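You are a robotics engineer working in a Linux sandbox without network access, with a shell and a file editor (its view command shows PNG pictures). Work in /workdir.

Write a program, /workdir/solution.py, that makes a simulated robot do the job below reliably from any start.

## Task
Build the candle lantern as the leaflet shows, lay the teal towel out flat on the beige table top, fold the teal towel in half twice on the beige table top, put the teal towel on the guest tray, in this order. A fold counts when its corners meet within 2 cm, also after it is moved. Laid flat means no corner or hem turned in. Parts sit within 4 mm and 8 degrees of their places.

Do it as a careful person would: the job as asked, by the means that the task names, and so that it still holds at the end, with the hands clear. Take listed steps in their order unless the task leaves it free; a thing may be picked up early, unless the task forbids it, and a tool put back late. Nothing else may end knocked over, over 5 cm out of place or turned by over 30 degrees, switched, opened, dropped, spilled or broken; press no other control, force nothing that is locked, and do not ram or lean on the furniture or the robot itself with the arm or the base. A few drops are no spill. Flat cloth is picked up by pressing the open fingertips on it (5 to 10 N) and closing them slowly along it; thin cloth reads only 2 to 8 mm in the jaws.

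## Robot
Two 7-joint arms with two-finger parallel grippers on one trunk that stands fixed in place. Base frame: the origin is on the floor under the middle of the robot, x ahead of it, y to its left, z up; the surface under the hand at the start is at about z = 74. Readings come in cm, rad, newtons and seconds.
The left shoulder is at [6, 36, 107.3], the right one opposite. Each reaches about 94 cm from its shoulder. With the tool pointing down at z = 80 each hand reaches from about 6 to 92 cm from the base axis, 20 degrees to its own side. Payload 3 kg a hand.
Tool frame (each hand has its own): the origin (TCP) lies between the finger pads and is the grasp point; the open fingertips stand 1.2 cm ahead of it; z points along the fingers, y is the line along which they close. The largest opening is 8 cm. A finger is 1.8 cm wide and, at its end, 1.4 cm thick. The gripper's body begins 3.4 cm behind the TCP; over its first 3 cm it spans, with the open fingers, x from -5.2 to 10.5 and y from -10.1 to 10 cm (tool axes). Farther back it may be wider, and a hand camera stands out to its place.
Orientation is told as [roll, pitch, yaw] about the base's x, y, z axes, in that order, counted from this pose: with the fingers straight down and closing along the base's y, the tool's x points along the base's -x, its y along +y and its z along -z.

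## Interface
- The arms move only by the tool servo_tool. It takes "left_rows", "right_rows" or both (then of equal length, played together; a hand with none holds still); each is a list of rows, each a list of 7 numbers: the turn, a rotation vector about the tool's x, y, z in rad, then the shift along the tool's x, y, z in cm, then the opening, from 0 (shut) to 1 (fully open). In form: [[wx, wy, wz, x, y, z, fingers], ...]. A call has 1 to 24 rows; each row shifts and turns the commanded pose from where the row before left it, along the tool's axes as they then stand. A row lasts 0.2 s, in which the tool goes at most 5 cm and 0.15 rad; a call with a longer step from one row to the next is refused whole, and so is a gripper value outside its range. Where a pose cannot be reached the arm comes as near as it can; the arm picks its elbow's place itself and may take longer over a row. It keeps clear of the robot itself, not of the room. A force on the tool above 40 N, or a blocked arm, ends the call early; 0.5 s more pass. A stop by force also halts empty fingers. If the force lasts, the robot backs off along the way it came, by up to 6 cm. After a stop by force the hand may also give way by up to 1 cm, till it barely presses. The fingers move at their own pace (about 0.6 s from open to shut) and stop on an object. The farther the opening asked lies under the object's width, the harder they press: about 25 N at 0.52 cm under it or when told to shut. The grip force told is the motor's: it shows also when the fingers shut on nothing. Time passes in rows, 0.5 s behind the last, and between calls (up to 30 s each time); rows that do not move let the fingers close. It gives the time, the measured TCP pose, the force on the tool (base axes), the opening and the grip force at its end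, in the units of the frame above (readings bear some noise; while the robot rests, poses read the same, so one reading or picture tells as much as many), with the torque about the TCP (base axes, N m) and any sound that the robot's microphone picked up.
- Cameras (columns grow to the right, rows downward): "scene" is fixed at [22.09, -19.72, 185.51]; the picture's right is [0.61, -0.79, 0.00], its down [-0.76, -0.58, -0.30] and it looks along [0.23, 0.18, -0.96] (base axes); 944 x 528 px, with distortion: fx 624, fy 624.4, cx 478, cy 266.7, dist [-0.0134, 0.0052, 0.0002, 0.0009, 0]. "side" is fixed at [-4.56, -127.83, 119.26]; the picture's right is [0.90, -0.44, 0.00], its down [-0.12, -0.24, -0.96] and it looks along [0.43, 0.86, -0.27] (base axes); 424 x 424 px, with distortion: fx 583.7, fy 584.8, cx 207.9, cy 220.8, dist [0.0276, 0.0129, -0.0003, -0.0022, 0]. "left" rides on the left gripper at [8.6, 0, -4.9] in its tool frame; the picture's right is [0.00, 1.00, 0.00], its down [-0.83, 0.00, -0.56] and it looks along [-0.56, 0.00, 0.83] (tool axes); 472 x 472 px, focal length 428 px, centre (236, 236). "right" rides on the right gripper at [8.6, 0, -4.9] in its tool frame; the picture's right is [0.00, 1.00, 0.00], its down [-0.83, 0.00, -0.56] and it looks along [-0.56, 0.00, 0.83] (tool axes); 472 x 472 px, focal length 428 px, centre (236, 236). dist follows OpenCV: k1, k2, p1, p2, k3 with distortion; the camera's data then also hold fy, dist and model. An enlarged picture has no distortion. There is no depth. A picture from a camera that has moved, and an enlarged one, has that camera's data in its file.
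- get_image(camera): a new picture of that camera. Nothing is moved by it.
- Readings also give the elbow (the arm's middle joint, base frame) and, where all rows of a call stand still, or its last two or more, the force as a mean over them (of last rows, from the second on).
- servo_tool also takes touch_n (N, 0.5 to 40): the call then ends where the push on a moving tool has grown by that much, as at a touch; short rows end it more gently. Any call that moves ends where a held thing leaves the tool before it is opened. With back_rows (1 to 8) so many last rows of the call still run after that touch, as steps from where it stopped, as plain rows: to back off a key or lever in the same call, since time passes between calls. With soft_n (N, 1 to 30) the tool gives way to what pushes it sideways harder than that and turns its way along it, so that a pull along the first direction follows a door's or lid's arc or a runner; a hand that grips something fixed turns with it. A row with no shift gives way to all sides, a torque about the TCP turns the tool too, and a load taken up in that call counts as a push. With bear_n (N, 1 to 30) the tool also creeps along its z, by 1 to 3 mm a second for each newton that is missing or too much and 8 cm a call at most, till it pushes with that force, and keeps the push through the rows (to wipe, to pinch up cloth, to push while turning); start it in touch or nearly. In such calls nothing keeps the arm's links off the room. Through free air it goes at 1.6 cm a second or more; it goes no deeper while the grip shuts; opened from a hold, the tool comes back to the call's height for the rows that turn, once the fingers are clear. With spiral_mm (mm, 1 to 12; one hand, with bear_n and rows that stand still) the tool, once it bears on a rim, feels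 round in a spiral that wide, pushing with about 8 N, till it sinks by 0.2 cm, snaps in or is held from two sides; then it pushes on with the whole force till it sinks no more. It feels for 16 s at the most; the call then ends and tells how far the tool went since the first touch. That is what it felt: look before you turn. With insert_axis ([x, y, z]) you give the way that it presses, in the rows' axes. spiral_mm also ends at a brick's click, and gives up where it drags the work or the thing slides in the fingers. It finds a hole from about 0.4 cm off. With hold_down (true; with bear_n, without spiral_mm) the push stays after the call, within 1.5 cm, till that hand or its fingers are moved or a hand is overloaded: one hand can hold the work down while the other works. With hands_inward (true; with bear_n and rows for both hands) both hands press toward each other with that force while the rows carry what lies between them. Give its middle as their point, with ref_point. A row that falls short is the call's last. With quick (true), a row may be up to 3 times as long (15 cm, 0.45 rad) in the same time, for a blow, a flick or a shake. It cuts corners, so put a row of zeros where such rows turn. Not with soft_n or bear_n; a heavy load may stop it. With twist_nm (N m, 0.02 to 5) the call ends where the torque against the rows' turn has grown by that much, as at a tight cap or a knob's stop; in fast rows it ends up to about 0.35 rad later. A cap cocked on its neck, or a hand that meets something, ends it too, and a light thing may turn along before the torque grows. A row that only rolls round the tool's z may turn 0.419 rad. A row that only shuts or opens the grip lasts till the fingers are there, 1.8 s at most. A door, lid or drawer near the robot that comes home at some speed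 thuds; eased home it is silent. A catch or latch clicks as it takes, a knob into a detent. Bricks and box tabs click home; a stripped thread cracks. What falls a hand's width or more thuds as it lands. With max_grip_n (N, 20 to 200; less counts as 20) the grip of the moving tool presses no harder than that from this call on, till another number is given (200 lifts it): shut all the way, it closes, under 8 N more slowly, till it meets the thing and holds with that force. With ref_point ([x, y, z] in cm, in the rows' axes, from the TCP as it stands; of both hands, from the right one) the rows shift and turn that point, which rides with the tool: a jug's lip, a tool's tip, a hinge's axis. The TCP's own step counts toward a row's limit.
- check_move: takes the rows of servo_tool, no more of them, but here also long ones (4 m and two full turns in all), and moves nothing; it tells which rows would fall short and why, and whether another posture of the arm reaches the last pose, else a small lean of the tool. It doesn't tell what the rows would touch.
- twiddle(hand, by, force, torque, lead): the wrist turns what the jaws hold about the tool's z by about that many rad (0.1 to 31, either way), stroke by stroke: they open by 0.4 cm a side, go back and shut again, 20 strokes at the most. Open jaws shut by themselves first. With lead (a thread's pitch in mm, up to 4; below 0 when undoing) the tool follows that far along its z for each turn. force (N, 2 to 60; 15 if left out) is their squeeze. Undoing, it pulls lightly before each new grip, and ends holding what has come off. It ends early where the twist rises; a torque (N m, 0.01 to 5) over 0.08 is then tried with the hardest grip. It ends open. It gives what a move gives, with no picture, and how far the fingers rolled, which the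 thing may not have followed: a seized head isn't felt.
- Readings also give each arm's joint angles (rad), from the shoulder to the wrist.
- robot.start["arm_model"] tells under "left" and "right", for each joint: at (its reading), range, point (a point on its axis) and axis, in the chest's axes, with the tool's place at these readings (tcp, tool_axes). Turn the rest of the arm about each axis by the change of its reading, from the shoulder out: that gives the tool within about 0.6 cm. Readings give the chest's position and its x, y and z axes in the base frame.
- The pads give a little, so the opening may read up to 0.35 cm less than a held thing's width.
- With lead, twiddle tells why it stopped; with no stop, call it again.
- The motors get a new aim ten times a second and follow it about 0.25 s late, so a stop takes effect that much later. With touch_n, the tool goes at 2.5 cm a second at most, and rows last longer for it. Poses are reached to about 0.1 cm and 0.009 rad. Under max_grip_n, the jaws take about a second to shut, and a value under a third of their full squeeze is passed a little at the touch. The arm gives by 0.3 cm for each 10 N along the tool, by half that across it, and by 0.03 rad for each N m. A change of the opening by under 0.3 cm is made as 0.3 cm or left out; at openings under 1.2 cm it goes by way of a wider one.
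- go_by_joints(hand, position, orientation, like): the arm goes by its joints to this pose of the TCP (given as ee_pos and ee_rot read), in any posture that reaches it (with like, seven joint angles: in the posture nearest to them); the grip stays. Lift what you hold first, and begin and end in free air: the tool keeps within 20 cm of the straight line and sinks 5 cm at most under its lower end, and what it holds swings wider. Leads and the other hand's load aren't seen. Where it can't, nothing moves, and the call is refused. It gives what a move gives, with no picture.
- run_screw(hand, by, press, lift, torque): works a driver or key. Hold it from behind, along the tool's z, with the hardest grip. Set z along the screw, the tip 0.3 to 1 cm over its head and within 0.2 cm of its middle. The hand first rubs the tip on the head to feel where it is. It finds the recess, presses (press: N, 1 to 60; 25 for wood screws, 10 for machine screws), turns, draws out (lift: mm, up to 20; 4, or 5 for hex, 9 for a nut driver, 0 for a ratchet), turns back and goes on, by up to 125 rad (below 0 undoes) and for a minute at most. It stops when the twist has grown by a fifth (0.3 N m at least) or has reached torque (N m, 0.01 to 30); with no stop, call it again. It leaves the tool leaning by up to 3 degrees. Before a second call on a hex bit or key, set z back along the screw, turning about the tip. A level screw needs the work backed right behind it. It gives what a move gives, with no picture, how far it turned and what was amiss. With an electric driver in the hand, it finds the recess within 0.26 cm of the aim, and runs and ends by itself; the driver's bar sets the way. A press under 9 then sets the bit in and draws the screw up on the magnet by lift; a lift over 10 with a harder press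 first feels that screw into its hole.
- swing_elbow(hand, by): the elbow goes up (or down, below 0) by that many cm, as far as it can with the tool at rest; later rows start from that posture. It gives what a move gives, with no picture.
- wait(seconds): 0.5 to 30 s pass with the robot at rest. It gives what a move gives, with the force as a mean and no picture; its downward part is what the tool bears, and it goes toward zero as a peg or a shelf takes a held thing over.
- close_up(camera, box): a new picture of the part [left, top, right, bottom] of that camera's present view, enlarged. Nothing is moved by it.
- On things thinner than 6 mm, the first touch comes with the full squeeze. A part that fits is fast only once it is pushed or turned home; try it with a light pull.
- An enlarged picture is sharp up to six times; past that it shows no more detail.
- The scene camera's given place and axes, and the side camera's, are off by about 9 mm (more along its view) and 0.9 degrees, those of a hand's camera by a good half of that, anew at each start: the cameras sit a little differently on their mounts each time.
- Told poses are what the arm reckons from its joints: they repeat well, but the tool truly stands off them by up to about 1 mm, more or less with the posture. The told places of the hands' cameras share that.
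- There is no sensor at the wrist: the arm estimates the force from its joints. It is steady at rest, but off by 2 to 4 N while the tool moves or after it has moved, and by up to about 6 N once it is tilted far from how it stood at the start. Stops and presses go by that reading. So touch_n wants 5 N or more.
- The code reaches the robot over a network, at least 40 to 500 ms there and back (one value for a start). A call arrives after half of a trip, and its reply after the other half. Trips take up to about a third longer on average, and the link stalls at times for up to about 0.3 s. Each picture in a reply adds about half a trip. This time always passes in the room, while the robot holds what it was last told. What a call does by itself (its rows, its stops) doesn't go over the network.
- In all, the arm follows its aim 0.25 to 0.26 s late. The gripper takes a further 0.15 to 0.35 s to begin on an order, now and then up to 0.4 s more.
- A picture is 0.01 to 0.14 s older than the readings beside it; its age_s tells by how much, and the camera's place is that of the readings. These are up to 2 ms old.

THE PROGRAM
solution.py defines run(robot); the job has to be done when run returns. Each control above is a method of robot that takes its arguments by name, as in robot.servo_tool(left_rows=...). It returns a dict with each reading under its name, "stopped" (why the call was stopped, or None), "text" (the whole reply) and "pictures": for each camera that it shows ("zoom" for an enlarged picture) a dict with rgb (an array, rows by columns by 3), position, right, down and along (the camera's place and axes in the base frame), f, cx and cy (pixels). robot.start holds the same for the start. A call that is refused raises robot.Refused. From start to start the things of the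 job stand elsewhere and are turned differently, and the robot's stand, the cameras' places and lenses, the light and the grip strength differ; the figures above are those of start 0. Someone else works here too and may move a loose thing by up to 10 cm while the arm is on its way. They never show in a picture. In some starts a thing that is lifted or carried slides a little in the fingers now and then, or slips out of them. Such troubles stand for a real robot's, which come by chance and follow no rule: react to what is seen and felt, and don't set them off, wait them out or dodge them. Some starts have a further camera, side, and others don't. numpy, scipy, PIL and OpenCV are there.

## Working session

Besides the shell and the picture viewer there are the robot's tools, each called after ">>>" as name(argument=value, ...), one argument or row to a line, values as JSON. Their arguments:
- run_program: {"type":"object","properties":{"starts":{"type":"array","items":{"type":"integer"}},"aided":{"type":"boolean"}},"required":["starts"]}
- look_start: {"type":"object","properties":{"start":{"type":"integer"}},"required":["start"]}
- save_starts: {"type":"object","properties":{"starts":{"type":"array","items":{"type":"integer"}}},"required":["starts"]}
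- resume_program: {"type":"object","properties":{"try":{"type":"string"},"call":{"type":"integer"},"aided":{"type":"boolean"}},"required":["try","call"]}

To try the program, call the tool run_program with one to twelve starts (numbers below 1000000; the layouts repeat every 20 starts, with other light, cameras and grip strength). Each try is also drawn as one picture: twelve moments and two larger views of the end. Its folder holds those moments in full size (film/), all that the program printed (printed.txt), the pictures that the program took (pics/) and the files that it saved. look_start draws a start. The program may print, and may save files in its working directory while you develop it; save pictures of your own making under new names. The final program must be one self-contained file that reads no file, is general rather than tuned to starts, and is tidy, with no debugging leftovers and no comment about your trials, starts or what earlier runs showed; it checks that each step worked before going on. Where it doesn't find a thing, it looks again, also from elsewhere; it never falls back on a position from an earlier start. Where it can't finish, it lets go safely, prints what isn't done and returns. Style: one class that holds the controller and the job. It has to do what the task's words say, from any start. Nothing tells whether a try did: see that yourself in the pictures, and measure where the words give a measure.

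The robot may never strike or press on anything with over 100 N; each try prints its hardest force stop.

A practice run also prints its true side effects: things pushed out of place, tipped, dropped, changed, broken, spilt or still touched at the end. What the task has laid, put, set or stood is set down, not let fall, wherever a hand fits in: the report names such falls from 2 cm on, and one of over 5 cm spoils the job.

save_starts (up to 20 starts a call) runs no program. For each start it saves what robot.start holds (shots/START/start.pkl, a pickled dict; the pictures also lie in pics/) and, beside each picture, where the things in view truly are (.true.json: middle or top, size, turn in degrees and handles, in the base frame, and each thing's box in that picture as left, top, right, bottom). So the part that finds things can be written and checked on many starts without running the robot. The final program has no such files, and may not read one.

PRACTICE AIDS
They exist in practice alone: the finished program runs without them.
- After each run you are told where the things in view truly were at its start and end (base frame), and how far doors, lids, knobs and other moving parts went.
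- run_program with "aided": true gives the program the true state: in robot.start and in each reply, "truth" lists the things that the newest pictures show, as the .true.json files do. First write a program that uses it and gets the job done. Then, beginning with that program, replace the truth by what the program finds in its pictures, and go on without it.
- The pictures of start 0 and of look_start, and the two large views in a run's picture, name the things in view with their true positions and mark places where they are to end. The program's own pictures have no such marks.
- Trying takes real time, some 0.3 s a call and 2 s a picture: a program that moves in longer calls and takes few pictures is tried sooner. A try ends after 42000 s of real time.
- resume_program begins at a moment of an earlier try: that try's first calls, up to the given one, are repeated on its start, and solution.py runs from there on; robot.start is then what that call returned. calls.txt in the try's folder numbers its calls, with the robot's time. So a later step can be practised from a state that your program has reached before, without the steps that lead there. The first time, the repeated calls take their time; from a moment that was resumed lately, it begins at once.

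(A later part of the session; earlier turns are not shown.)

>>> run_program(
  starts=[0,1,2,3,4,5,7,9,12,13,16,18],
  aided=true,
)

```text
start 0: the program ran to its end; ended at 166 s after 99 calls; force stops 1, the hardest at 40 N; side effects: gt towel is still touched; picture: runs/006_start0/film.png
truly, at the start (base frame, cm): brass candle cup middle [47.4, 36.3, 75.1], turned 120.0 degrees; votive candle middle [33.4, 17.6, 76.7], turned 42.0 degrees; amber glass chimney middle [50.2, 21.9, 78.2], turned -113.0 degrees; teal towel middle [50.0, -12.5, 76.1], its own corners [[43.2, -10.2, 74.3], [52.0, 0.4, 75.0], [60.7, -22.1, 74.3], [38.8, -16.4, 75.2]], 27% lying open; beige table top top [63.4, -14.0, 74.0], turned -90.0 degrees; guest tray top [46.9, -48.5, 74.6], turned -90.0 degrees; leaflet middle [84.0, 0.4, 87.3], turned -92.0 degrees; guest tray middle [50.4, -48.5, 75.1], turned -90.0 degrees
truly, at the end (base frame, cm): brass candle cup middle [63.9, -48.5, 75.7], turned 156.0 degrees; votive candle middle [64.0, -48.4, 77.7], turned 42.0 degrees; amber glass chimney middle [64.0, -48.4, 79.2], turned -112.0 degrees; teal towel middle [49.2, -13.2, 78.1], its own corners [[52.4, 1.9, 74.9], [55.6, 5.3, 74.4], [52.8, -11.7, 78.1], [41.6, -22.0, 92.4]], 29% lying open; beige table top top [63.4, -14.0, 74.0], turned -90.0 degrees; guest tray top [46.8, -48.5, 74.6], turned -90.0 degrees; leaflet middle [84.0, 0.4, 87.3], turned -92.0 degrees; guest tray middle [50.3, -48.5, 75.1], turned -90.0 degrees

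start 1: the program ran to its end; ended at 120 s after 52 calls; force stops 1, the hardest at 57 N; side effects: none; picture: runs/006_start1/film.png
truly, at the start (base frame, cm): brass candle cup middle [36.4, 31.9, 75.1], turned 126.0 degrees; votive candle middle [48.8, 30.5, 76.7], turned -69.0 degrees; amber glass chimney middle [63.9, 37.5, 78.2], turned 77.0 degrees; teal towel middle [49.1, -7.9, 76.0], its own corners [[45.3, -1.7, 74.3], [59.5, 0.4, 74.8], [49.1, -21.9, 74.3], [38.0, -3.1, 75.2]], 29% lying open; beige table top top [63.4, -9.0, 74.0], turned -90.0 degrees; guest tray top [46.9, -43.5, 74.6], turned -90.0 degrees; leaflet middle [81.0, 9.7, 87.3], turned -75.0 degrees; guest tray middle [50.4, -43.5, 75.1], turned -90.0 degrees
truly, at the end (base frame, cm): brass candle cup middle [36.4, 31.9, 75.1], turned 126.0 degrees; votive candle middle [55.5, 24.3, 76.7], turned -69.0 degrees; amber glass chimney middle [63.9, 37.5, 78.2], turned 77.0 degrees; teal towel middle [49.1, -7.9, 76.0], its own corners [[45.3, -1.7, 74.3], [59.5, 0.4, 74.8], [49.1, -21.9, 74.3], [38.0, -3.1, 75.2]], 29% lying open; beige table top top [63.4, -9.0, 74.0], turned -90.0 degrees; guest tray top [39.3, 20.5, 77.2], turned -79.0 degrees; guest tray middle [42.6, 21.1, 78.3], turned -79.0 degrees; leaflet middle [81.0, 9.7, 87.3], turned -75.0 degrees

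start 2: the program ran to its end; ended at 277 s after 137 calls; force stops 0; side effects: none; picture: runs/006_start2/film.png
truly, at the start (base frame, cm): brass candle cup middle [40.6, 36.3, 75.1], turned -168.0 degrees; votive candle middle [52.4, 40.1, 76.7], turned -110.0 degrees; amber glass chimney middle [54.3, 27.2, 78.2], turned 126.0 degrees; teal towel middle [45.5, -5.3, 76.0], its own corners [[39.1, -2.6, 74.3], [48.8, 7.3, 74.8], [53.6, -18.0, 74.3], [35.5, -8.2, 76.0]], 29% lying open; beige table top top [58.4, -4.0, 74.0], turned -90.0 degrees; guest tray top [41.9, -38.5, 74.6], turned -90.0 degrees; guest tray middle [45.4, -38.5, 75.1], turned -90.0 degrees; leaflet middle [75.9, 7.2, 87.3], turned -103.0 degrees
truly, at the end (base frame, cm): brass candle cup middle [59.0, -37.9, 75.7], turned -166.0 degrees; votive candle middle [39.5, 19.9, 76.7], turned -64.0 degrees; amber glass chimney middle [59.1, -37.8, 79.2], turned 127.0 degrees; teal towel middle [45.9, -20.5, 76.1], its own corners [[45.2, -19.9, 74.9], [44.4, -18.2, 77.4], [66.4, -17.5, 76.0], [47.8, -14.3, 74.3]], 25% lying open; beige table top top [58.4, -4.0, 74.0], turned -90.0 degrees; guest tray top [41.9, -38.0, 74.6], turned -90.0 degrees; guest tray middle [45.5, -38.0, 75.1], turned -90.0 degrees; leaflet middle [75.9, 7.2, 87.3], turned -103.0 degrees

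start 3: the program ran to its end; ended at 276 s after 157 calls; force stops 1, the hardest at 40 N; side effects: none; picture: runs/006_start3/film.png
truly, at the start (base frame, cm): brass candle cup middle [50.6, 40.7, 75.1], turned 177.0 degrees; votive candle middle [66.5, 25.8, 76.7], turned 173.0 degrees; amber glass chimney middle [48.2, 25.6, 78.2], turned -119.0 degrees; teal towel middle [63.6, -11.4, 76.0], its own corners [[57.9, -7.9, 74.3], [67.7, 1.0, 74.7], [70.7, -23.5, 74.3], [51.0, -14.4, 74.6]], 28% lying open; beige table top top [73.4, -9.0, 74.0], turned -90.0 degrees; guest tray top [56.9, -43.5, 74.6], turned -90.0 degrees; leaflet middle [85.2, 2.9, 87.3], turned -91.0 degrees; guest tray middle [60.4, -43.5, 75.1], turned -90.0 degrees
truly, at the end (base frame, cm): brass candle cup middle [74.0, -43.5, 75.7], turned 177.0 degrees; votive candle middle [74.1, -43.5, 77.7], turned 172.0 degrees; amber glass chimney middle [45.3, 24.0, 78.2], turned -105.0 degrees; teal towel middle [50.5, 11.9, 76.0], its own corners [[48.3, 15.9, 74.2], [56.0, 18.8, 76.8], [55.6, 8.0, 74.3], [63.9, 2.7, 77.0]], 27% lying open; beige table top top [73.4, -9.0, 74.0], turned -90.0 degrees; guest tray top [56.9, -43.5, 74.6], turned -90.0 degrees; leaflet middle [85.2, 2.9, 87.3], turned -91.0 degrees

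start 4: the program ran to its end; ended at 91 s after 62 calls; force stops 1, the hardest at 53 N; side effects: gt tray is still touched; picture: runs/006_start4/film.png
truly, at the start (base frame, cm): brass candle cup middle [37.8, 37.5, 75.1], turned -103.0 degrees; votive candle middle [43.5, 45.8, 76.7], turned -49.0 degrees; amber glass chimney middle [55.9, 36.1, 78.2], turned 3.0 degrees; teal towel middle [41.7, 2.3, 76.0], its own corners [[37.0, 6.9, 74.3], [49.7, 12.5, 74.7], [45.2, -13.3, 74.3], [30.0, 3.9, 74.8]], 29% lying open; beige table top top [58.4, 1.0, 74.0], turned -90.0 degrees; guest tray top [41.9, -33.5, 74.6], turned -90.0 degrees; guest tray middle [45.4, -33.5, 75.1], turned -90.0 degrees; leaflet middle [76.2, 13.8, 87.3], turned -96.0 degrees
truly, at the end (base frame, cm): brass candle cup middle [47.5, 35.9, 75.1], turned -106.0 degrees; votive candle middle [39.4, 24.0, 76.7], turned -49.0 degrees; amber glass chimney middle [55.9, 36.1, 78.2], turned 3.0 degrees; teal towel middle [41.8, 2.1, 75.8], its own corners [[37.3, 7.7, 74.3], [50.5, 12.5, 75.2], [45.6, -13.7, 74.3], [30.1, 3.9, 74.9]], 30% lying open; beige table top top [58.4, 1.0, 74.0], turned -90.0 degrees; guest tray middle [28.2, 16.4, 78.4], turned -88.0 degrees; leaflet middle [76.2, 13.8, 87.3], turned -96.0 degrees

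start 5: the program ran to its end; ended at 266 s after 139 calls; force stops 0; side effects: gt towel is still touched; picture: runs/006_start5/film.png
truly, at the start (base frame, cm): brass candle cup middle [53.2, 52.3, 75.1], turned 73.0 degrees; votive candle middle [55.9, 35.4, 76.7], turned -8.0 degrees; amber glass chimney middle [45.7, 32.8, 78.2], turned -49.0 degrees; teal towel middle [61.1, -0.5, 75.9], its own corners [[54.0, 1.8, 74.3], [62.8, 13.3, 75.3], [72.0, -10.6, 74.3], [52.0, -15.5, 74.3]], 33% lying open; beige table top top [73.4, -4.0, 74.0], turned -90.0 degrees; guest tray top [56.9, -38.5, 74.6], turned -90.0 degrees; guest tray middle [60.4, -38.5, 75.1], turned -90.0 degrees; leaflet middle [89.9, -3.2, 87.3], turned -93.0 degrees
truly, at the end (base frame, cm): brass candle cup middle [74.0, -38.4, 75.7], turned 74.0 degrees; votive candle middle [74.1, -38.4, 77.7], turned -65.0 degrees; amber glass chimney middle [74.1, -38.3, 79.2], turned -49.0 degrees; teal towel middle [47.0, 6.7, 74.8], its own corners [[64.1, 13.8, 74.3], [42.1, 32.9, 74.3], [61.2, -2.1, 74.3], [40.6, -18.5, 78.6]], 58% lying open; beige table top top [73.4, -4.0, 74.0], turned -90.0 degrees; guest tray top [56.9, -38.5, 74.6], turned -90.0 degrees; guest tray middle [60.4, -38.5, 75.1], turned -90.0 degrees; leaflet middle [89.9, -3.2, 87.3], turned -93.0 degrees

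start 7: the program ran to its end; ended at 208 s after 135 calls; force stops 0; side effects: gt towel is still touched; picture: runs/006_start7/film.png
truly, at the start (base frame, cm): brass candle cup middle [59.7, 17.0, 75.1], turned -93.0 degrees; votive candle middle [41.7, 44.0, 76.7], turned 171.0 degrees; amber glass chimney middle [46.7, 36.1, 78.2], turned 180.0 degrees; teal towel middle [53.8, -9.6, 75.9], its own corners [[49.5, -3.7, 74.3], [62.4, 0.8, 76.3], [55.7, -24.1, 74.3], [37.8, -14.4, 74.3]], 31% lying open; beige table top top [68.4, -4.0, 74.0], turned -90.0 degrees; guest tray top [51.9, -38.5, 74.6], turned -90.0 degrees; guest tray middle [55.4, -38.5, 75.1], turned -90.0 degrees; leaflet middle [87.8, -5.0, 87.3], turned -91.0 degrees
truly, at the end (base frame, cm): brass candle cup middle [68.9, -38.6, 75.7], turned -98.0 degrees; votive candle middle [41.4, 16.1, 76.7], turned -132.0 degrees; amber glass chimney middle [68.9, -38.6, 79.2], turned 180.0 degrees; teal towel middle [53.7, -15.3, 80.2], its own corners [[46.8, 3.0, 74.3], [56.9, -10.7, 74.3], [52.1, -25.8, 85.5], [48.8, -25.5, 74.3]], 31% lying open; beige table top top [68.4, -4.0, 74.0], turned -90.0 degrees; guest tray top [51.8, -38.5, 74.6], turned -90.0 degrees; guest tray middle [55.3, -38.5, 75.1], turned -90.0 degrees; leaflet middle [87.8, -5.0, 87.3], turned -91.0 degrees

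start 9: the program ran to its end; ended at 233 s after 137 calls; force stops 1, the hardest at 66 N; side effects: none; picture: runs/006_start9/film.png
truly, at the start (base frame, cm): brass candle cup middle [56.5, 41.6, 75.1], turned 63.0 degrees; votive candle middle [57.9, 30.3, 76.7], turned 9.0 degrees; amber glass chimney middle [69.7, 27.4, 78.2], turned -159.0 degrees; teal towel middle [54.2, -8.4, 76.1], its own corners [[47.6, -5.0, 74.3], [57.6, 4.5, 75.0], [61.8, -19.8, 74.3], [43.4, -10.6, 75.7]], 29% lying open; beige table top top [68.4, -9.0, 74.0], turned -90.0 degrees; guest tray top [51.9, -43.5, 74.6], turned -90.0 degrees; guest tray middle [55.4, -43.5, 75.1], turned -90.0 degrees; leaflet middle [80.8, -1.4, 87.3], turned -92.0 degrees
truly, at the end (base frame, cm): brass candle cup middle [68.5, -43.5, 75.7], turned 104.0 degrees; votive candle middle [58.2, 34.9, 76.7], turned 11.0 degrees; amber glass chimney middle [68.7, -41.5, 79.2], turned 176.0 degrees; teal towel middle [52.8, -11.4, 75.1], its own corners [[61.7, -11.0, 74.3], [57.7, -29.9, 74.5], [32.7, -6.7, 74.3], [54.4, 10.0, 74.9]], 57% lying open; beige table top top [68.4, -9.0, 74.0], turned -90.0 degrees; guest tray top [51.5, -43.5, 74.6], turned -90.0 degrees; guest tray middle [55.0, -43.5, 75.1], turned -90.0 degrees; leaflet middle [80.8, -1.4, 87.3], turned -92.0 degrees

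start 12: the program ran to its end; ended at 96 s after 62 calls; force stops 0; side effects: gt candle is still touched; picture: runs/006_start12/film.png
truly, at the start (base frame, cm): brass candle cup middle [50.3, 28.3, 75.1], turned -128.0 degrees; votive candle middle [53.5, 47.1, 76.7], turned 121.0 degrees; amber glass chimney middle [62.3, 39.9, 78.2], turned 136.0 degrees; teal towel middle [60.5, -1.6, 76.0], its own corners [[54.4, 1.8, 74.3], [64.3, 10.9, 74.8], [69.2, -14.7, 74.3], [48.2, -5.3, 74.6]], 30% lying open; beige table top top [68.4, -4.0, 74.0], turned -90.0 degrees; guest tray top [51.9, -38.5, 74.6], turned -90.0 degrees; guest tray middle [55.4, -38.5, 75.1], turned -90.0 degrees; leaflet middle [86.6, -6.3, 87.3], turned -84.0 degrees
truly, at the end (base frame, cm): brass candle cup middle [44.2, 27.2, 75.1], turned -129.0 degrees; votive candle middle [47.6, 17.5, 91.0], turned 133.0 degrees; amber glass chimney middle [62.3, 39.9, 78.2], turned 136.0 degrees; teal towel middle [60.7, -1.8, 75.7], its own corners [[54.3, 2.4, 74.3], [64.3, 11.0, 74.8], [69.5, -15.2, 74.3], [48.8, -6.9, 74.7]], 32% lying open; beige table top top [68.4, -4.0, 74.0], turned -90.0 degrees; guest tray top [36.6, -13.5, 74.8], turned -63.0 degrees; guest tray middle [39.7, -11.9, 75.5], turned -63.0 degrees

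start 13: the program ran to its end; ended at 249 s after 122 calls; force stops 0; side effects: gt towel is still touched; picture: runs/006_start13/film.png
truly, at the start (base frame, cm): brass candle cup middle [51.8, 30.7, 75.1], turned 144.0 degrees; votive candle middle [63.9, 39.0, 76.7], turned -90.0 degrees; amber glass chimney middle [66.3, 54.0, 78.2], turned -74.0 degrees; teal towel middle [73.6, -1.9, 76.1], its own corners [[69.1, 3.1, 74.3], [79.7, 10.4, 75.8], [79.8, -11.1, 74.3], [61.0, -4.3, 77.3]], 29% lying open; beige table top top [78.4, 1.0, 74.0], turned -90.0 degrees; guest tray top [61.9, -33.5, 74.6], turned -90.0 degrees; guest tray middle [65.4, -33.5, 75.1], turned -90.0 degrees; leaflet middle [90.8, 5.2, 87.3], turned -89.0 degrees
truly, at the end (base frame, cm): brass candle cup middle [78.8, -33.4, 75.7], turned 136.0 degrees; votive candle middle [78.8, -33.5, 77.7], turned -90.0 degrees; amber glass chimney middle [78.8, -33.4, 79.2], turned -75.0 degrees; teal towel middle [61.2, -9.8, 78.6], its own corners [[62.3, -8.9, 74.3], [63.2, 14.2, 74.5], [60.7, -24.9, 75.5], [58.9, -23.7, 94.1]], 38% lying open; beige table top top [78.4, 1.0, 74.0], turned -90.0 degrees; guest tray top [61.6, -33.3, 74.6], turned -90.0 degrees; guest tray middle [65.2, -33.3, 75.1], turned -90.0 degrees; leaflet middle [90.8, 5.2, 87.3], turned -89.0 degrees

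start 16: the program ran to its end; ended at 193 s after 128 calls; force stops 5, the hardest at 305 N; side effects: none; picture: runs/006_start16/film.png
truly, at the start (base frame, cm): brass candle cup middle [41.3, 46.2, 75.1], turned 93.0 degrees; votive candle middle [58.3, 35.6, 76.7], turned -162.0 degrees; amber glass chimney middle [39.0, 28.6, 78.2], turned -161.0 degrees; teal towel middle [64.4, -5.8, 76.1], its own corners [[58.0, -3.8, 74.3], [65.6, 7.1, 75.2], [75.4, -17.2, 74.3], [53.6, -10.0, 75.3]], 28% lying open; beige table top top [68.4, -4.0, 74.0], turned -90.0 degrees; guest tray top [51.9, -38.5, 74.6], turned -90.0 degrees; guest tray middle [55.4, -38.5, 75.1], turned -90.0 degrees; leaflet middle [87.6, 14.5, 87.3], turned -84.0 degrees
truly, at the end (base frame, cm): brass candle cup middle [68.9, -38.7, 75.7], turned 93.0 degrees; votive candle middle [68.9, -38.8, 77.7], turned -162.0 degrees; amber glass chimney middle [35.6, 28.7, 78.2], turned -169.0 degrees; teal towel middle [43.9, 7.9, 75.1], its own corners [[49.2, 23.6, 74.3], [48.3, 32.9, 75.3], [55.9, -10.7, 74.3], [41.4, -16.0, 76.4]], 53% lying open; beige table top top [68.4, -4.0, 74.0], turned -90.0 degrees; guest tray top [51.8, -38.6, 74.6], turned -90.0 degrees; guest tray middle [55.3, -38.6, 75.1], turned -90.0 degrees; leaflet middle [87.6, 14.5, 87.3], turned -84.0 degrees

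start 18: the program ran to its end; ended at 269 s after 150 calls; force stops 0; side effects: none; picture: runs/006_start18/film.png
truly, at the start (base frame, cm): brass candle cup middle [45.7, 14.0, 75.1], turned 26.0 degrees; votive candle middle [77.5, 14.0, 76.7], turned 110.0 degrees; amber glass chimney middle [68.1, 30.9, 78.2], turned -30.0 degrees; teal towel middle [64.9, -14.2, 76.1], its own corners [[61.0, -8.5, 74.3], [74.8, -5.3, 75.4], [67.1, -28.9, 74.3], [53.9, -10.4, 75.0]], 28% lying open; beige table top top [73.4, -14.0, 74.0], turned -90.0 degrees; guest tray top [56.9, -48.5, 74.6], turned -90.0 degrees; guest tray middle [60.4, -48.5, 75.1], turned -90.0 degrees; leaflet middle [93.0, -2.0, 87.3], turned -86.0 degrees
truly, at the end (base frame, cm): brass candle cup middle [74.0, -48.4, 75.7], turned 26.0 degrees; votive candle middle [74.0, -48.3, 77.7], turned 110.0 degrees; amber glass chimney middle [74.0, -48.3, 79.2], turned -30.0 degrees; teal towel middle [53.2, 0.1, 74.3], its own corners [[67.5, 22.6, 74.3], [38.2, 22.2, 74.3], [38.5, -22.2, 74.6], [67.8, -22.1, 74.5]], 100% lying open; beige table top top [73.4, -14.0, 74.0], turned -90.0 degrees; guest tray top [56.9, -48.5, 74.6], turned -90.0 degrees; guest tray middle [60.4, -48.5, 75.1], turned -90.0 degrees
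```

```bash
cd /workdir
cat > tools/lg.py <<'E'
import sys,re
for l in open(sys.argv[1]):
    l=l.rstrip()
    if l.startswith('      '): 
        if '-t' in sys.argv: print('   ',re.sub(r'[\[\],]','',l.strip()))
        continue
    l=re.sub(r"\{'name.*?'centre': (\[.*?\]).*?'tilt': (\d+).*?\}",r'\1 tilt \2',l)
    l=re.sub(r'(\d+\.\d)\d+',r'\1',l) if '-f' not in sys.argv else l
    l=l.replace(' None','').replace(', ',' ').replace('the commanded pose is now the measured one','').replace('the force on the tool changed by as much as was asked; the commanded pose now lies on the row\'s line as far along as the tool got','TOUCH').replace('stopped in row','row').replace('amber glass ','').replace('brass candle ','').replace('votive ','').replace('np.float64','').replace('array','')
    print(l[:260])
E
for i in 1 4 12; do echo == $i; python3 tools/lg.py runs/006_start$i/log.txt | head -14; done
```

```text
== 1
variant (1 1 1 1 0 1)
SHORT right 14.3 [36.4 31.9 87.2] [37.7 18.4 91.9] [0.3 0.5 0.8 1.8 -0.5 0.9 1.3] chest axes: [[1.0 0.0 0.0] [0.0 1.0 0.0] [0.0 0.0 1.0]]
SHORT right 20.6 [36.4 31.9 76.3] [37.5 18.4 91.9] [0.3 0.5 0.8 1.8 -0.5 0.9 1.3] chest axes: [[1.0 0.0 0.0] [0.0 1.0 0.0] [0.0 0.0 1.0]]
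[24.2] grip cup | L [42.0 31.9 109.9] 8.0 [0.6 -0.7 -1.9] | R [37.5 18.4 91.9] 0.0 [0.5 -1.8 0.4]
[28.5] carried [36.4 31.9 75.1] tilt 0 | L [41.9 31.9 109.9] 8.0 [-0.3 0.9 -1.0] | R [65.6 -43.7 91.1] 0.0 [1.5 0.6 0.0]
[32.7] seated cup dz 0.1 | L [41.9 31.9 109.9] 8.0 [-0.4 0.4 -1.3] | R [63.6 -43.6 76.4] 0.0 [0.1 -0.9 -1.9]
[36.4 31.9 75.1] tilt 0 [ 64.  -43.7]
[72.6] grip candle | L [48.8 30.5 78.1] 0.0 [1.8 -1.3 -1.9] | R [55.7 -39.7 99.8] 3.4 [-0.5 -0.7 -6.0]
relay ((8.0) ([46.4 18. ]))
[78.0] carried [55.5 24.2 76.7] tilt 0 | L [46.3 18.0 88.1] 0.0 [-0.8 0.4 -0.8] | R [55.7 -39.6 99.8] 3.4 [0.7 -0.1 -5.2]
[91.6] down | L [46.3 18.0 77.6] 0.0 [0.6 -0.3 -0.9] | R [55.7 -39.6 99.7] 3.4 [-0.5 -1.9 -6.1]
SHORT right 2.2 [55.5 24.2 90.4] [55.6 21.9 90.6] [0.4 0.9 0.6 1.1 -0.6 1.1 0.9] chest axes: [[1.0 0.0 0.0] [-0.0 1.0 0.0] [0.0 0.0 1.0]]
SHORT right 3.8 [55.5 24.2 78.2] [55.4 23.6 81.9] [0.5 1.1 0.6 1.0 -0.6 1.0 0.9] row 6 (right hand): the force on the tool passed its limit at 57 N (the readings are from after the stop);  row 6 (right hand): the force on the tool passed its limit at 57 N (the
[109.5] grip candle | L [41.9 32.0 109.9] 8.0 [0.5 -0.8 -2.1] | R [55.3 23.5 81.8] 0.0 [-0.7 0.9 -1.0]
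== 4
variant (4 0 1 0 1 2)
SHORT left 1.1 [37.8 37.5 76.3] [37.8 37.4 77.4] [-0.1 0.2 0.0 2.9 -0.1 0.0 0.6] row 5 (left hand): the force on the tool passed its limit at 53 N (the readings are from after the stop);  row 5 (left hand): the force on the tool passed its limit at 53 N (the r
[20.6] grip cup | L [37.8 37.4 77.4] 0.0 [-0.4 0.7 -0.5] | R [41.9 -32.0 109.9] 8.0 [-0.2 -0.3 0.6]
relay ((4.7) ([39.4 26. ]))
[22.8] carried [47.5 35.9 75.1] tilt 0 | L [39.4 25.9 86.3] 0.0 [-0.4 0.7 -0.7] | R [41.9 -32.0 109.9] 8.0 [0.5 1.0 -0.1]
[26.2] down | L [39.4 26.0 75.7] 0.0 [-0.1 1.2 -1.3] | R [41.9 -32.0 109.9] 8.0 [-0.4 -0.7 1.5]
SHORT right 18.9 [47.5 35.9 87.2] [46.0 17.9 93.1] [0.4 0.6 0.6 1.6 -0.4 0.9 1.3] stops so far: 1 the hardest at 53 N
SHORT right 24.5 [47.5 35.9 76.3] [46.2 17.9 92.9] [0.4 0.6 0.6 1.6 -0.4 0.9 1.3] stops so far: 1 the hardest at 53 N
[35.8] grip cup | L [42.1 32.0 110.0] 8.0 [1.4 -0.1 -2.1] | R [46.1 18.0 93.0] 0.0 [-0.4 -1.1 1.1]
[39.6] carried [47.5 35.9 75.1] tilt 0 | L [42.1 32.0 110.0] 8.0 [0.1 -0.2 -0.3] | R [60.7 -33.5 91.3] 0.0 [1.8 -0.6 2.0]
[43.7] seated cup dz 0.3 | L [42.1 32.0 110.0] 8.0 [0.7 -0.5 -1.1] | R [58.7 -33.5 76.6] 0.0 [-0.7 0.2 1.0]
[47.5 35.9 75.1] tilt 0 [ 59.  -33.5]
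[62.3] grip candle | L [43.4 45.8 78.2] 3.7 [-0.6 0.6 -2.5] | R [50.7 -29.4 99.9] 3.3 [1.9 -1.3 -4.1]
relay ((3.8) ([39.4 24. ]))
== 12
variant (12 0 2 0 2 1)
[21.1] grip cup | L [50.3 28.2 76.2] 0.0 [-1.3 -1.4 -0.1] | R [45.3 -32.0 109.9] 8.0 [0.7 0.7 1.1]
relay ((9.3) ([41.4 18. ]))
[23.3] carried [44.2 27.2 75.1] tilt 0 | L [41.4 17.9 86.3] 0.0 [0.1 -0.4 -1.0] | R [45.3 -32.0 109.9] 8.0 [2.0 1.1 1.2]
[26.8] down | L [41.4 17.9 75.7] 0.0 [-0.6 -0.4 -0.4] | R [45.3 -32.0 109.9] 8.0 [1.7 1.0 1.1]
SHORT right 10.5 [44.2 27.2 87.2] [44.2 17.3 90.9] [0.4 0.5 0.5 1.7 -0.4 0.8 1.1] chest axes: [[1.0 0.0 0.0] [-0.0 1.0 0.0] [0.0 -0.0 1.0]]
SHORT right 17.4 [44.2 27.2 76.3] [44.2 17.4 90.7] [0.4 0.5 0.5 1.7 -0.4 0.8 1.1] chest axes: [[1.0 0.0 0.0] [0.0 1.0 0.0] [0.0 0.0 1.0]]
[36.8] grip cup | L [45.3 31.9 110.0] 8.0 [-1.0 0.0 -0.8] | R [44.3 17.4 90.8] 0.0 [0.2 1.2 0.1]
[40.7] carried [44.2 27.2 75.1] tilt 0 | L [45.3 31.9 110.0] 8.0 [-0.3 -0.1 -1.0] | R [70.8 -38.5 91.3] 0.0 [0.8 1.2 1.3]
[45.0] seated cup dz 0.2 | L [45.3 31.9 110.0] 8.0 [-1.3 0.3 -0.5] | R [68.8 -38.5 76.5] 0.0 [-0.7 0.0 0.8]
[44.2 27.2 75.1] tilt 0 [ 70.3 -38.5]
[65.2] grip candle | L [53.4 47.0 78.1] 3.7 [-1.1 -0.8 -0.5] | R [60.9 -34.4 100.0] 3.4 [0.0 -0.4 -3.0]
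relay ((6.9) ([39.4 12. ]))
[70.0] carried [39.3 12.0 86.7] tilt 0 | L [39.3 11.9 88.1] 3.7 [-1.5 0.4 -1.1] | R [60.8 -34.4 100.0] 3.4 [0.7 -1.5 -3.9]
```

View /workdir/runs/006_start4/film.png

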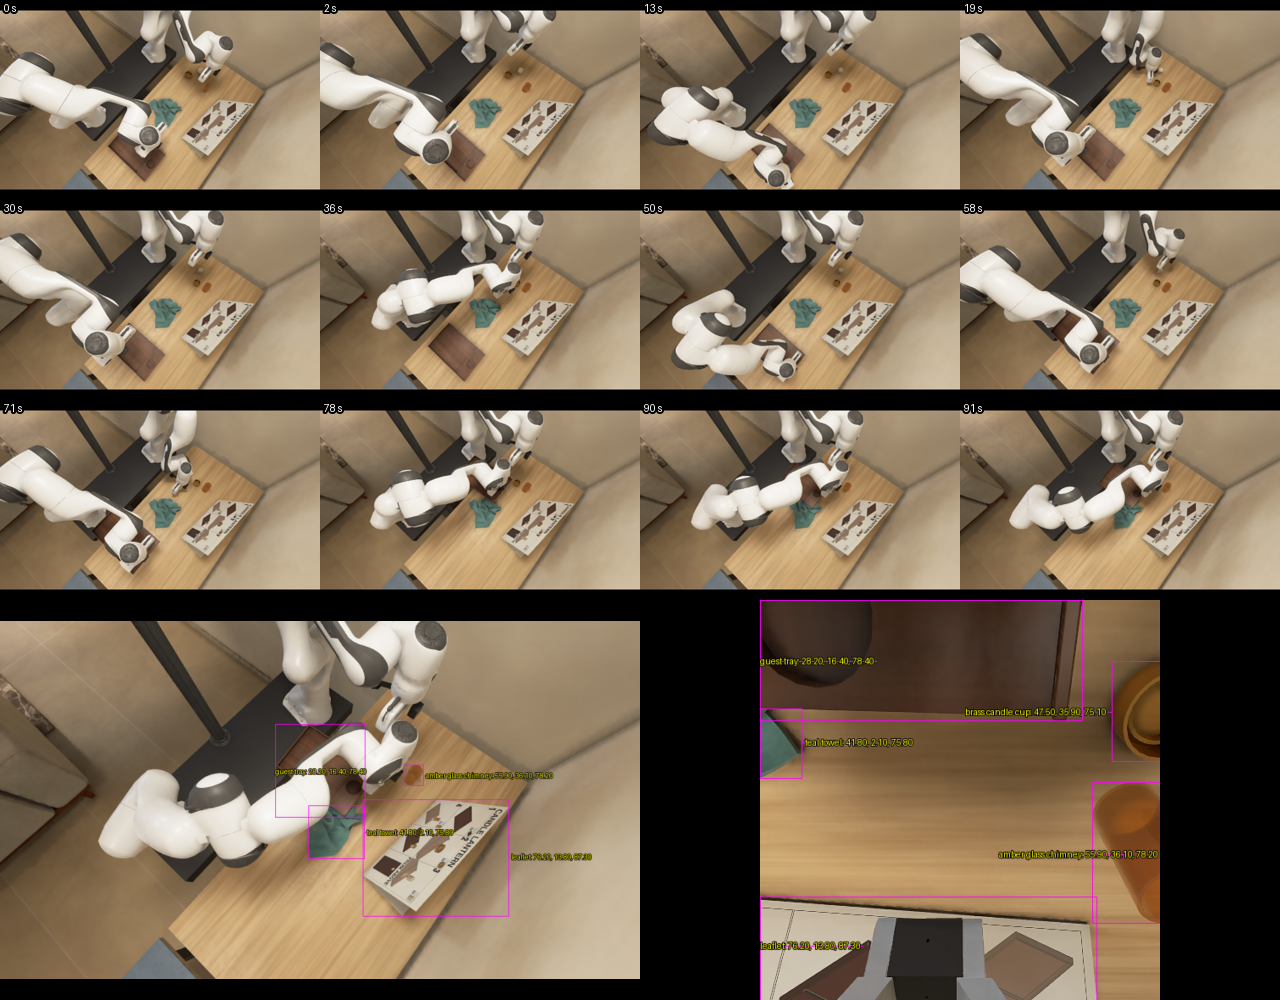

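```bash
cd /workdir
for i in 0 2 3 5 7 9 13 16 18; do echo == $i; python3 tools/lg.py runs/006_start$i/log.txt | sed '/lantern real/q' | grep -E 'SHORT|MOVED|seated|spiral|felt|limit|left the' | sed -E 's/ \| L.*\| R/ R/' | cut -c1-170; done; python3 tools/lg.py runs/006_start16/log.txt | grep -B3 -A3 '305' | head -12 | cut -c1-200
```

```text
== 0
[48.3] seated cup dz 0.5 R [63.7 -48.5 76.8] 5.7 [1.6 -1.3 -2.0] row 6 (right hand): the force on the tool passed its limit at 40 N (the readings are from after the stop)
[71.2] seated candle dz 0.8 R [63.8 -48.4 79.0] 3.7 [1.7 -0.6 1.3] row 9 (right hand): TOUCH
[97.3] seated chimney dz 0.8 R [63.9 -48.4 81.6] 5.1 [1.0 -1.2 0.9] row 18 (right hand): TOUCH
== 2
SHORT right 2.4 [39.3 20.1 87.2] [39.3 17.8 88.1] [0.4 0.5 0.6 1.8 -0.4 0.8 1.3] head pan tilt: [-0.0 0.9]
SHORT right 62.4 [ 60.9 -38.5  91.3] [39.3 19.8 85.5] [0.4 0.6 0.6 1.7 -0.5 0.8 1.3] head pan tilt: [-0.0 0.9]
[58.5] seated cup dz 1.4 R [58.9 -38.4 77.7] 5.5 [-3.4 1.0 -1.4] row 4 (right hand): TOUCH
[76.5] spiral dz 0.5 R [58.9 -38.4 76.8] 5.5 [2.1 -0.8 6.2]
SHORT right 2.8 [39.5 19.9 90.4] [40.7 17.3 90.7] [0.2 0.6 0.8 1.8 -0.5 0.9 1.3] head pan tilt: [-0.0 0.9]
SHORT right 12.1 [39.5 19.9 78.2] [40.6 17.4 90.0] [0.2 0.6 0.8 1.8 -0.5 0.9 1.3] head pan tilt: [-0.0 0.9]
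[119.0] seated candle dz -0.1 R [59.1 -38.1 78.0] 0.0 [-0.6 -0.2 0.0]
[163.3] seated chimney dz 2.7 R [59.2 -38.0 83.5] 5.1 [-2.1 -0.5 -1.7] row 12 (right hand): TOUCH
[172.5] spiral dz 0.9 R [58.9 -37.9 81.7] 5.1 [-1.3 -0.3 0.3] row 2 (right hand): it sank and bears again or is held from two sides; 
== 3
[55.2] seated cup dz 0.6 R [73.9 -43.4 76.9] 5.7 [1.1 -0.4 0.4] row 6 (right hand): TOUCH
[96.2] seated candle dz 0.8 R [74.0 -43.5 79.0] 3.6 [-0.4 0.1 2.1] row 10 (right hand): TOUCH
SHORT right 8.9 [48.2 25.6 93.5] [50.7 17.0 94.2] [0.4 0.6 0.5 1.5 -0.3 1.0 1.0] chest axes: [[1.0 0.0 0.0] [-0.0 1.0 0.0] [0.0 -0.0 1.0]]
SHORT right 16.0 [48.2 25.6 80.8] [50.7 17.0 94.1] [0.4 0.6 0.5 1.5 -0.3 1.0 1.0] chest axes: [[1.0 0.0 0.0] [0.0 1.0 0.0] [0.0 0.0 1.0]]
[121.0] seated chimney dz 0.7 R [73.9 -43.3 81.5] 0.0 [1.2 0.2 1.5] row 18 (right hand): TOUCH
== 5
[59.1] seated cup dz 0.6 R [74.0 -38.5 76.9] 5.5 [0.3 -1.3 0.4] row 6 (right hand): TOUCH
[103.7] seated candle dz 1.0 R [74.0 -38.3 79.2] 3.7 [-0.1 -0.5 2.3] row 9 (right hand): TOUCH
[149.4] seated chimney dz 0.9 R [74.0 -38.3 81.7] 5.0 [0.3 -0.7 0.5] row 18 (right hand): TOUCH
== 7
[47.3] seated cup dz 1.3 R [68.9 -38.5 77.6] 5.6 [0.5 -0.2 -1.0] row 5 (right hand): TOUCH
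SHORT right 60.7 [ 70.9 -38.6  93.2] [41.5 14.4 89.1] [0.3 0.5 0.6 1.9 -0.4 0.8 1.2] row 4 (right hand): the held thing left the tool;  row 4 (right hand): the held thing
[87.3] seated candle dz 0.1 R [68.9 -38.6 78.3] 0.0 [-0.8 -1.2 1.0]
[124.4] seated chimney dz 2.4 R [68.9 -38.6 83.2] 5.2 [0.0 -1.0 -0.2] row 13 (right hand): TOUCH
[128.6] spiral dz 0.7 R [69.0 -38.5 81.5] 5.2 [0.2 -0.4 0.8] row 2 (right hand): it sank and bears again or is held from two sides; 
== 9
[47.9] seated cup dz 1.4 R [68.7 -43.6 77.7] 5.5 [0.7 1.0 0.6] row 4 (right hand): TOUCH
[52.6] spiral dz 0.4 R [68.4 -43.3 76.7] 5.5 [-0.4 -0.3 0.8] row 2 (right hand): it sank and bears again or is held from two sides; 
SHORT left 2.3 [57.9 30.3 78.2] [58.0 30.3 80.5] [0.2 0.4 -0.1 2.3 0.0 0.4 0.0] row 6 (left hand): the force on the tool passed its limit at 66 N (the readings are from a
SHORT right 13.1 [58.2 34.9 90.4] [58.6 21.8 92.0] [0.3 1.2 1.2 0.9 -1.1 1.4 1.1] stops so far: 1 the hardest at 66 N
SHORT right 18.9 [58.2 34.9 78.2] [58.7 21.9 91.9] [0.3 1.2 1.1 0.9 -1.1 1.4 1.1] stops so far: 1 the hardest at 66 N
[91.0] seated candle dz 0.1 R [68.3 -43.5 78.3] 0.0 [0.2 0.7 1.1]
[129.4] seated chimney dz 2.9 R [68.5 -43.9 83.7] 5.0 [2.1 0.1 1.8] row 13 (right hand): TOUCH
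[146.6] spiral dz 2.9 R [68.6 -43.9 83.7] 5.0 [0.7 2.7 9.1]
== 13
SHORT right 6.9 [ 81.2 -33.5         87.8] [77.0 -32.6 93.3] [0.0 1.2 -0.0 0.4 0.0 1.9 0.0] chest axes: [[1.0 0.0 -0.0] [0.0 1.0 0.0] [0.0 -0.0 1.0]]
[61.9] seated cup dz 1.2 R [78.8 -33.5 77.5] 5.6 [0.4 1.0 1.3] row 5 (right hand): TOUCH
[108.4] seated candle dz 1.7 R [78.4 -33.4 79.9] 3.7 [2.2 1.2 1.3] row 8 (right hand): TOUCH
[124.3] spiral dz 0.9 R [78.7 -33.4 79.1] 3.7 [-0.9 3.0 0.3] row 2 (right hand): it sank and bears again or is held from two sides; 
[174.1] seated chimney dz 0.9 R [78.9 -33.3 81.7] 5.0 [1.8 0.5 1.0] row 18 (right hand): TOUCH
== 16
[47.0] seated cup dz 1.0 R [68.9 -38.6 77.3] 5.7 [0.6 -1.3 -1.6] row 6 (right hand): TOUCH
[83.3] seated candle dz 1.0 R [68.8 -38.7 79.2] 3.7 [0.4 -0.5 -0.4] row 10 (right hand): TOUCH
SHORT right 11.8 [39.  28.6 93.5] [42.8 17.4 94.5] [0.3 0.5 0.6 1.7 -0.4 0.9 1.2] chest axes: [[1.0 0.0 0.0] [-0.0 1.0 0.0] [0.0 0.0 1.0]]
SHORT right 18.0 [39.  28.6 80.8] [42.9 17.4 94.4] [0.3 0.5 0.6 1.7 -0.4 0.9 1.2] chest axes: [[1.0 0.0 0.0] [0.0 1.0 0.0] [0.0 0.0 1.0]]
[104.7] seated chimney dz 0.7 R [68.7 -38.7 81.5] 0.0 [0.4 -0.7 0.1] row 18 (right hand): TOUCH
== 18
[34.4] seated cup dz 0.7 R [73.6 -48.4 77.0] 5.7 [-1.7 -1.4 2.2]
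[73.5] seated candle dz 1.0 R [73.7 -48.4 79.2] 3.7 [-2.0 -0.9 -0.5] row 10 (right hand): TOUCH
[114.6] seated chimney dz 0.9 R [73.9 -48.3 81.7] 5.2 [-3.1 -1.0 -0.9] row 18 (right hand): TOUCH
SHORT right 5.0 [52.1 -8.8 76.3       ] [52.2 -8.7 81.3] [-0.0 0.4 0.5 2.2 -0.4 0.5 -0.0] row 8 (left hand): the force on the tool passed its limit at 177 N (the readings are from after the stop);  ro
[182.4] pinched 3.8 | L [41.3 25.5 79.1] 0.0 [0.4 1.3 -1.8] | R [52.1 -8.8 77.4] 0.0 [-1.0 -0.8 -0.2]
[183.8] lifted | L [41.3 25.5 81.5] 0.0 [0.4 0.2 -0.7] | R [52.1 -8.8 79.9] 0.0 [-1.1 -1.2 -0.9]
SHORT left 2.7 [41.5 25.3 76.3       ] [41.6 25.3 79.0] [0.4 0.2 -0.1 2.7 0.1 0.1 1.0] row 3 (left hand): the force on the tool passed its limit at 305 N (the readings are from after the stop);  row 3
SHORT right 2.4 [51.4  -8.3 76.3       ] [51.5 -8.3 78.7] [0.0 0.5 0.4 2.2 -0.5 0.4 0.0] row 3 (left hand): the force on the tool passed its limit at 305 N (the readings are from after the stop);  row
[188.4] pinched 3.4 | L [41.6 25.3 79.0] 0.0 [0.6 0.6 8.0] | R [51.5 -8.2 75.5] 0.0 [-1.8 -3.4 7.4]
[189.8] lifted | L [41.5 25.3 81.3] 0.0 [-0.2 0.7 -1.5] | R [51.4 -8.2 77.8] 0.0 [0.6 0.4 -1.6]
SHORT left 2.8 [42.1 24.8 76.3       ] [42.0 24.9 79.1] [0.4 0.2 -0.1 2.7 0.1 0.1 1.0] row 3 (left hand): the force on the tool passed its limit at 138 N (the readings are from after the stop);  row 3
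```

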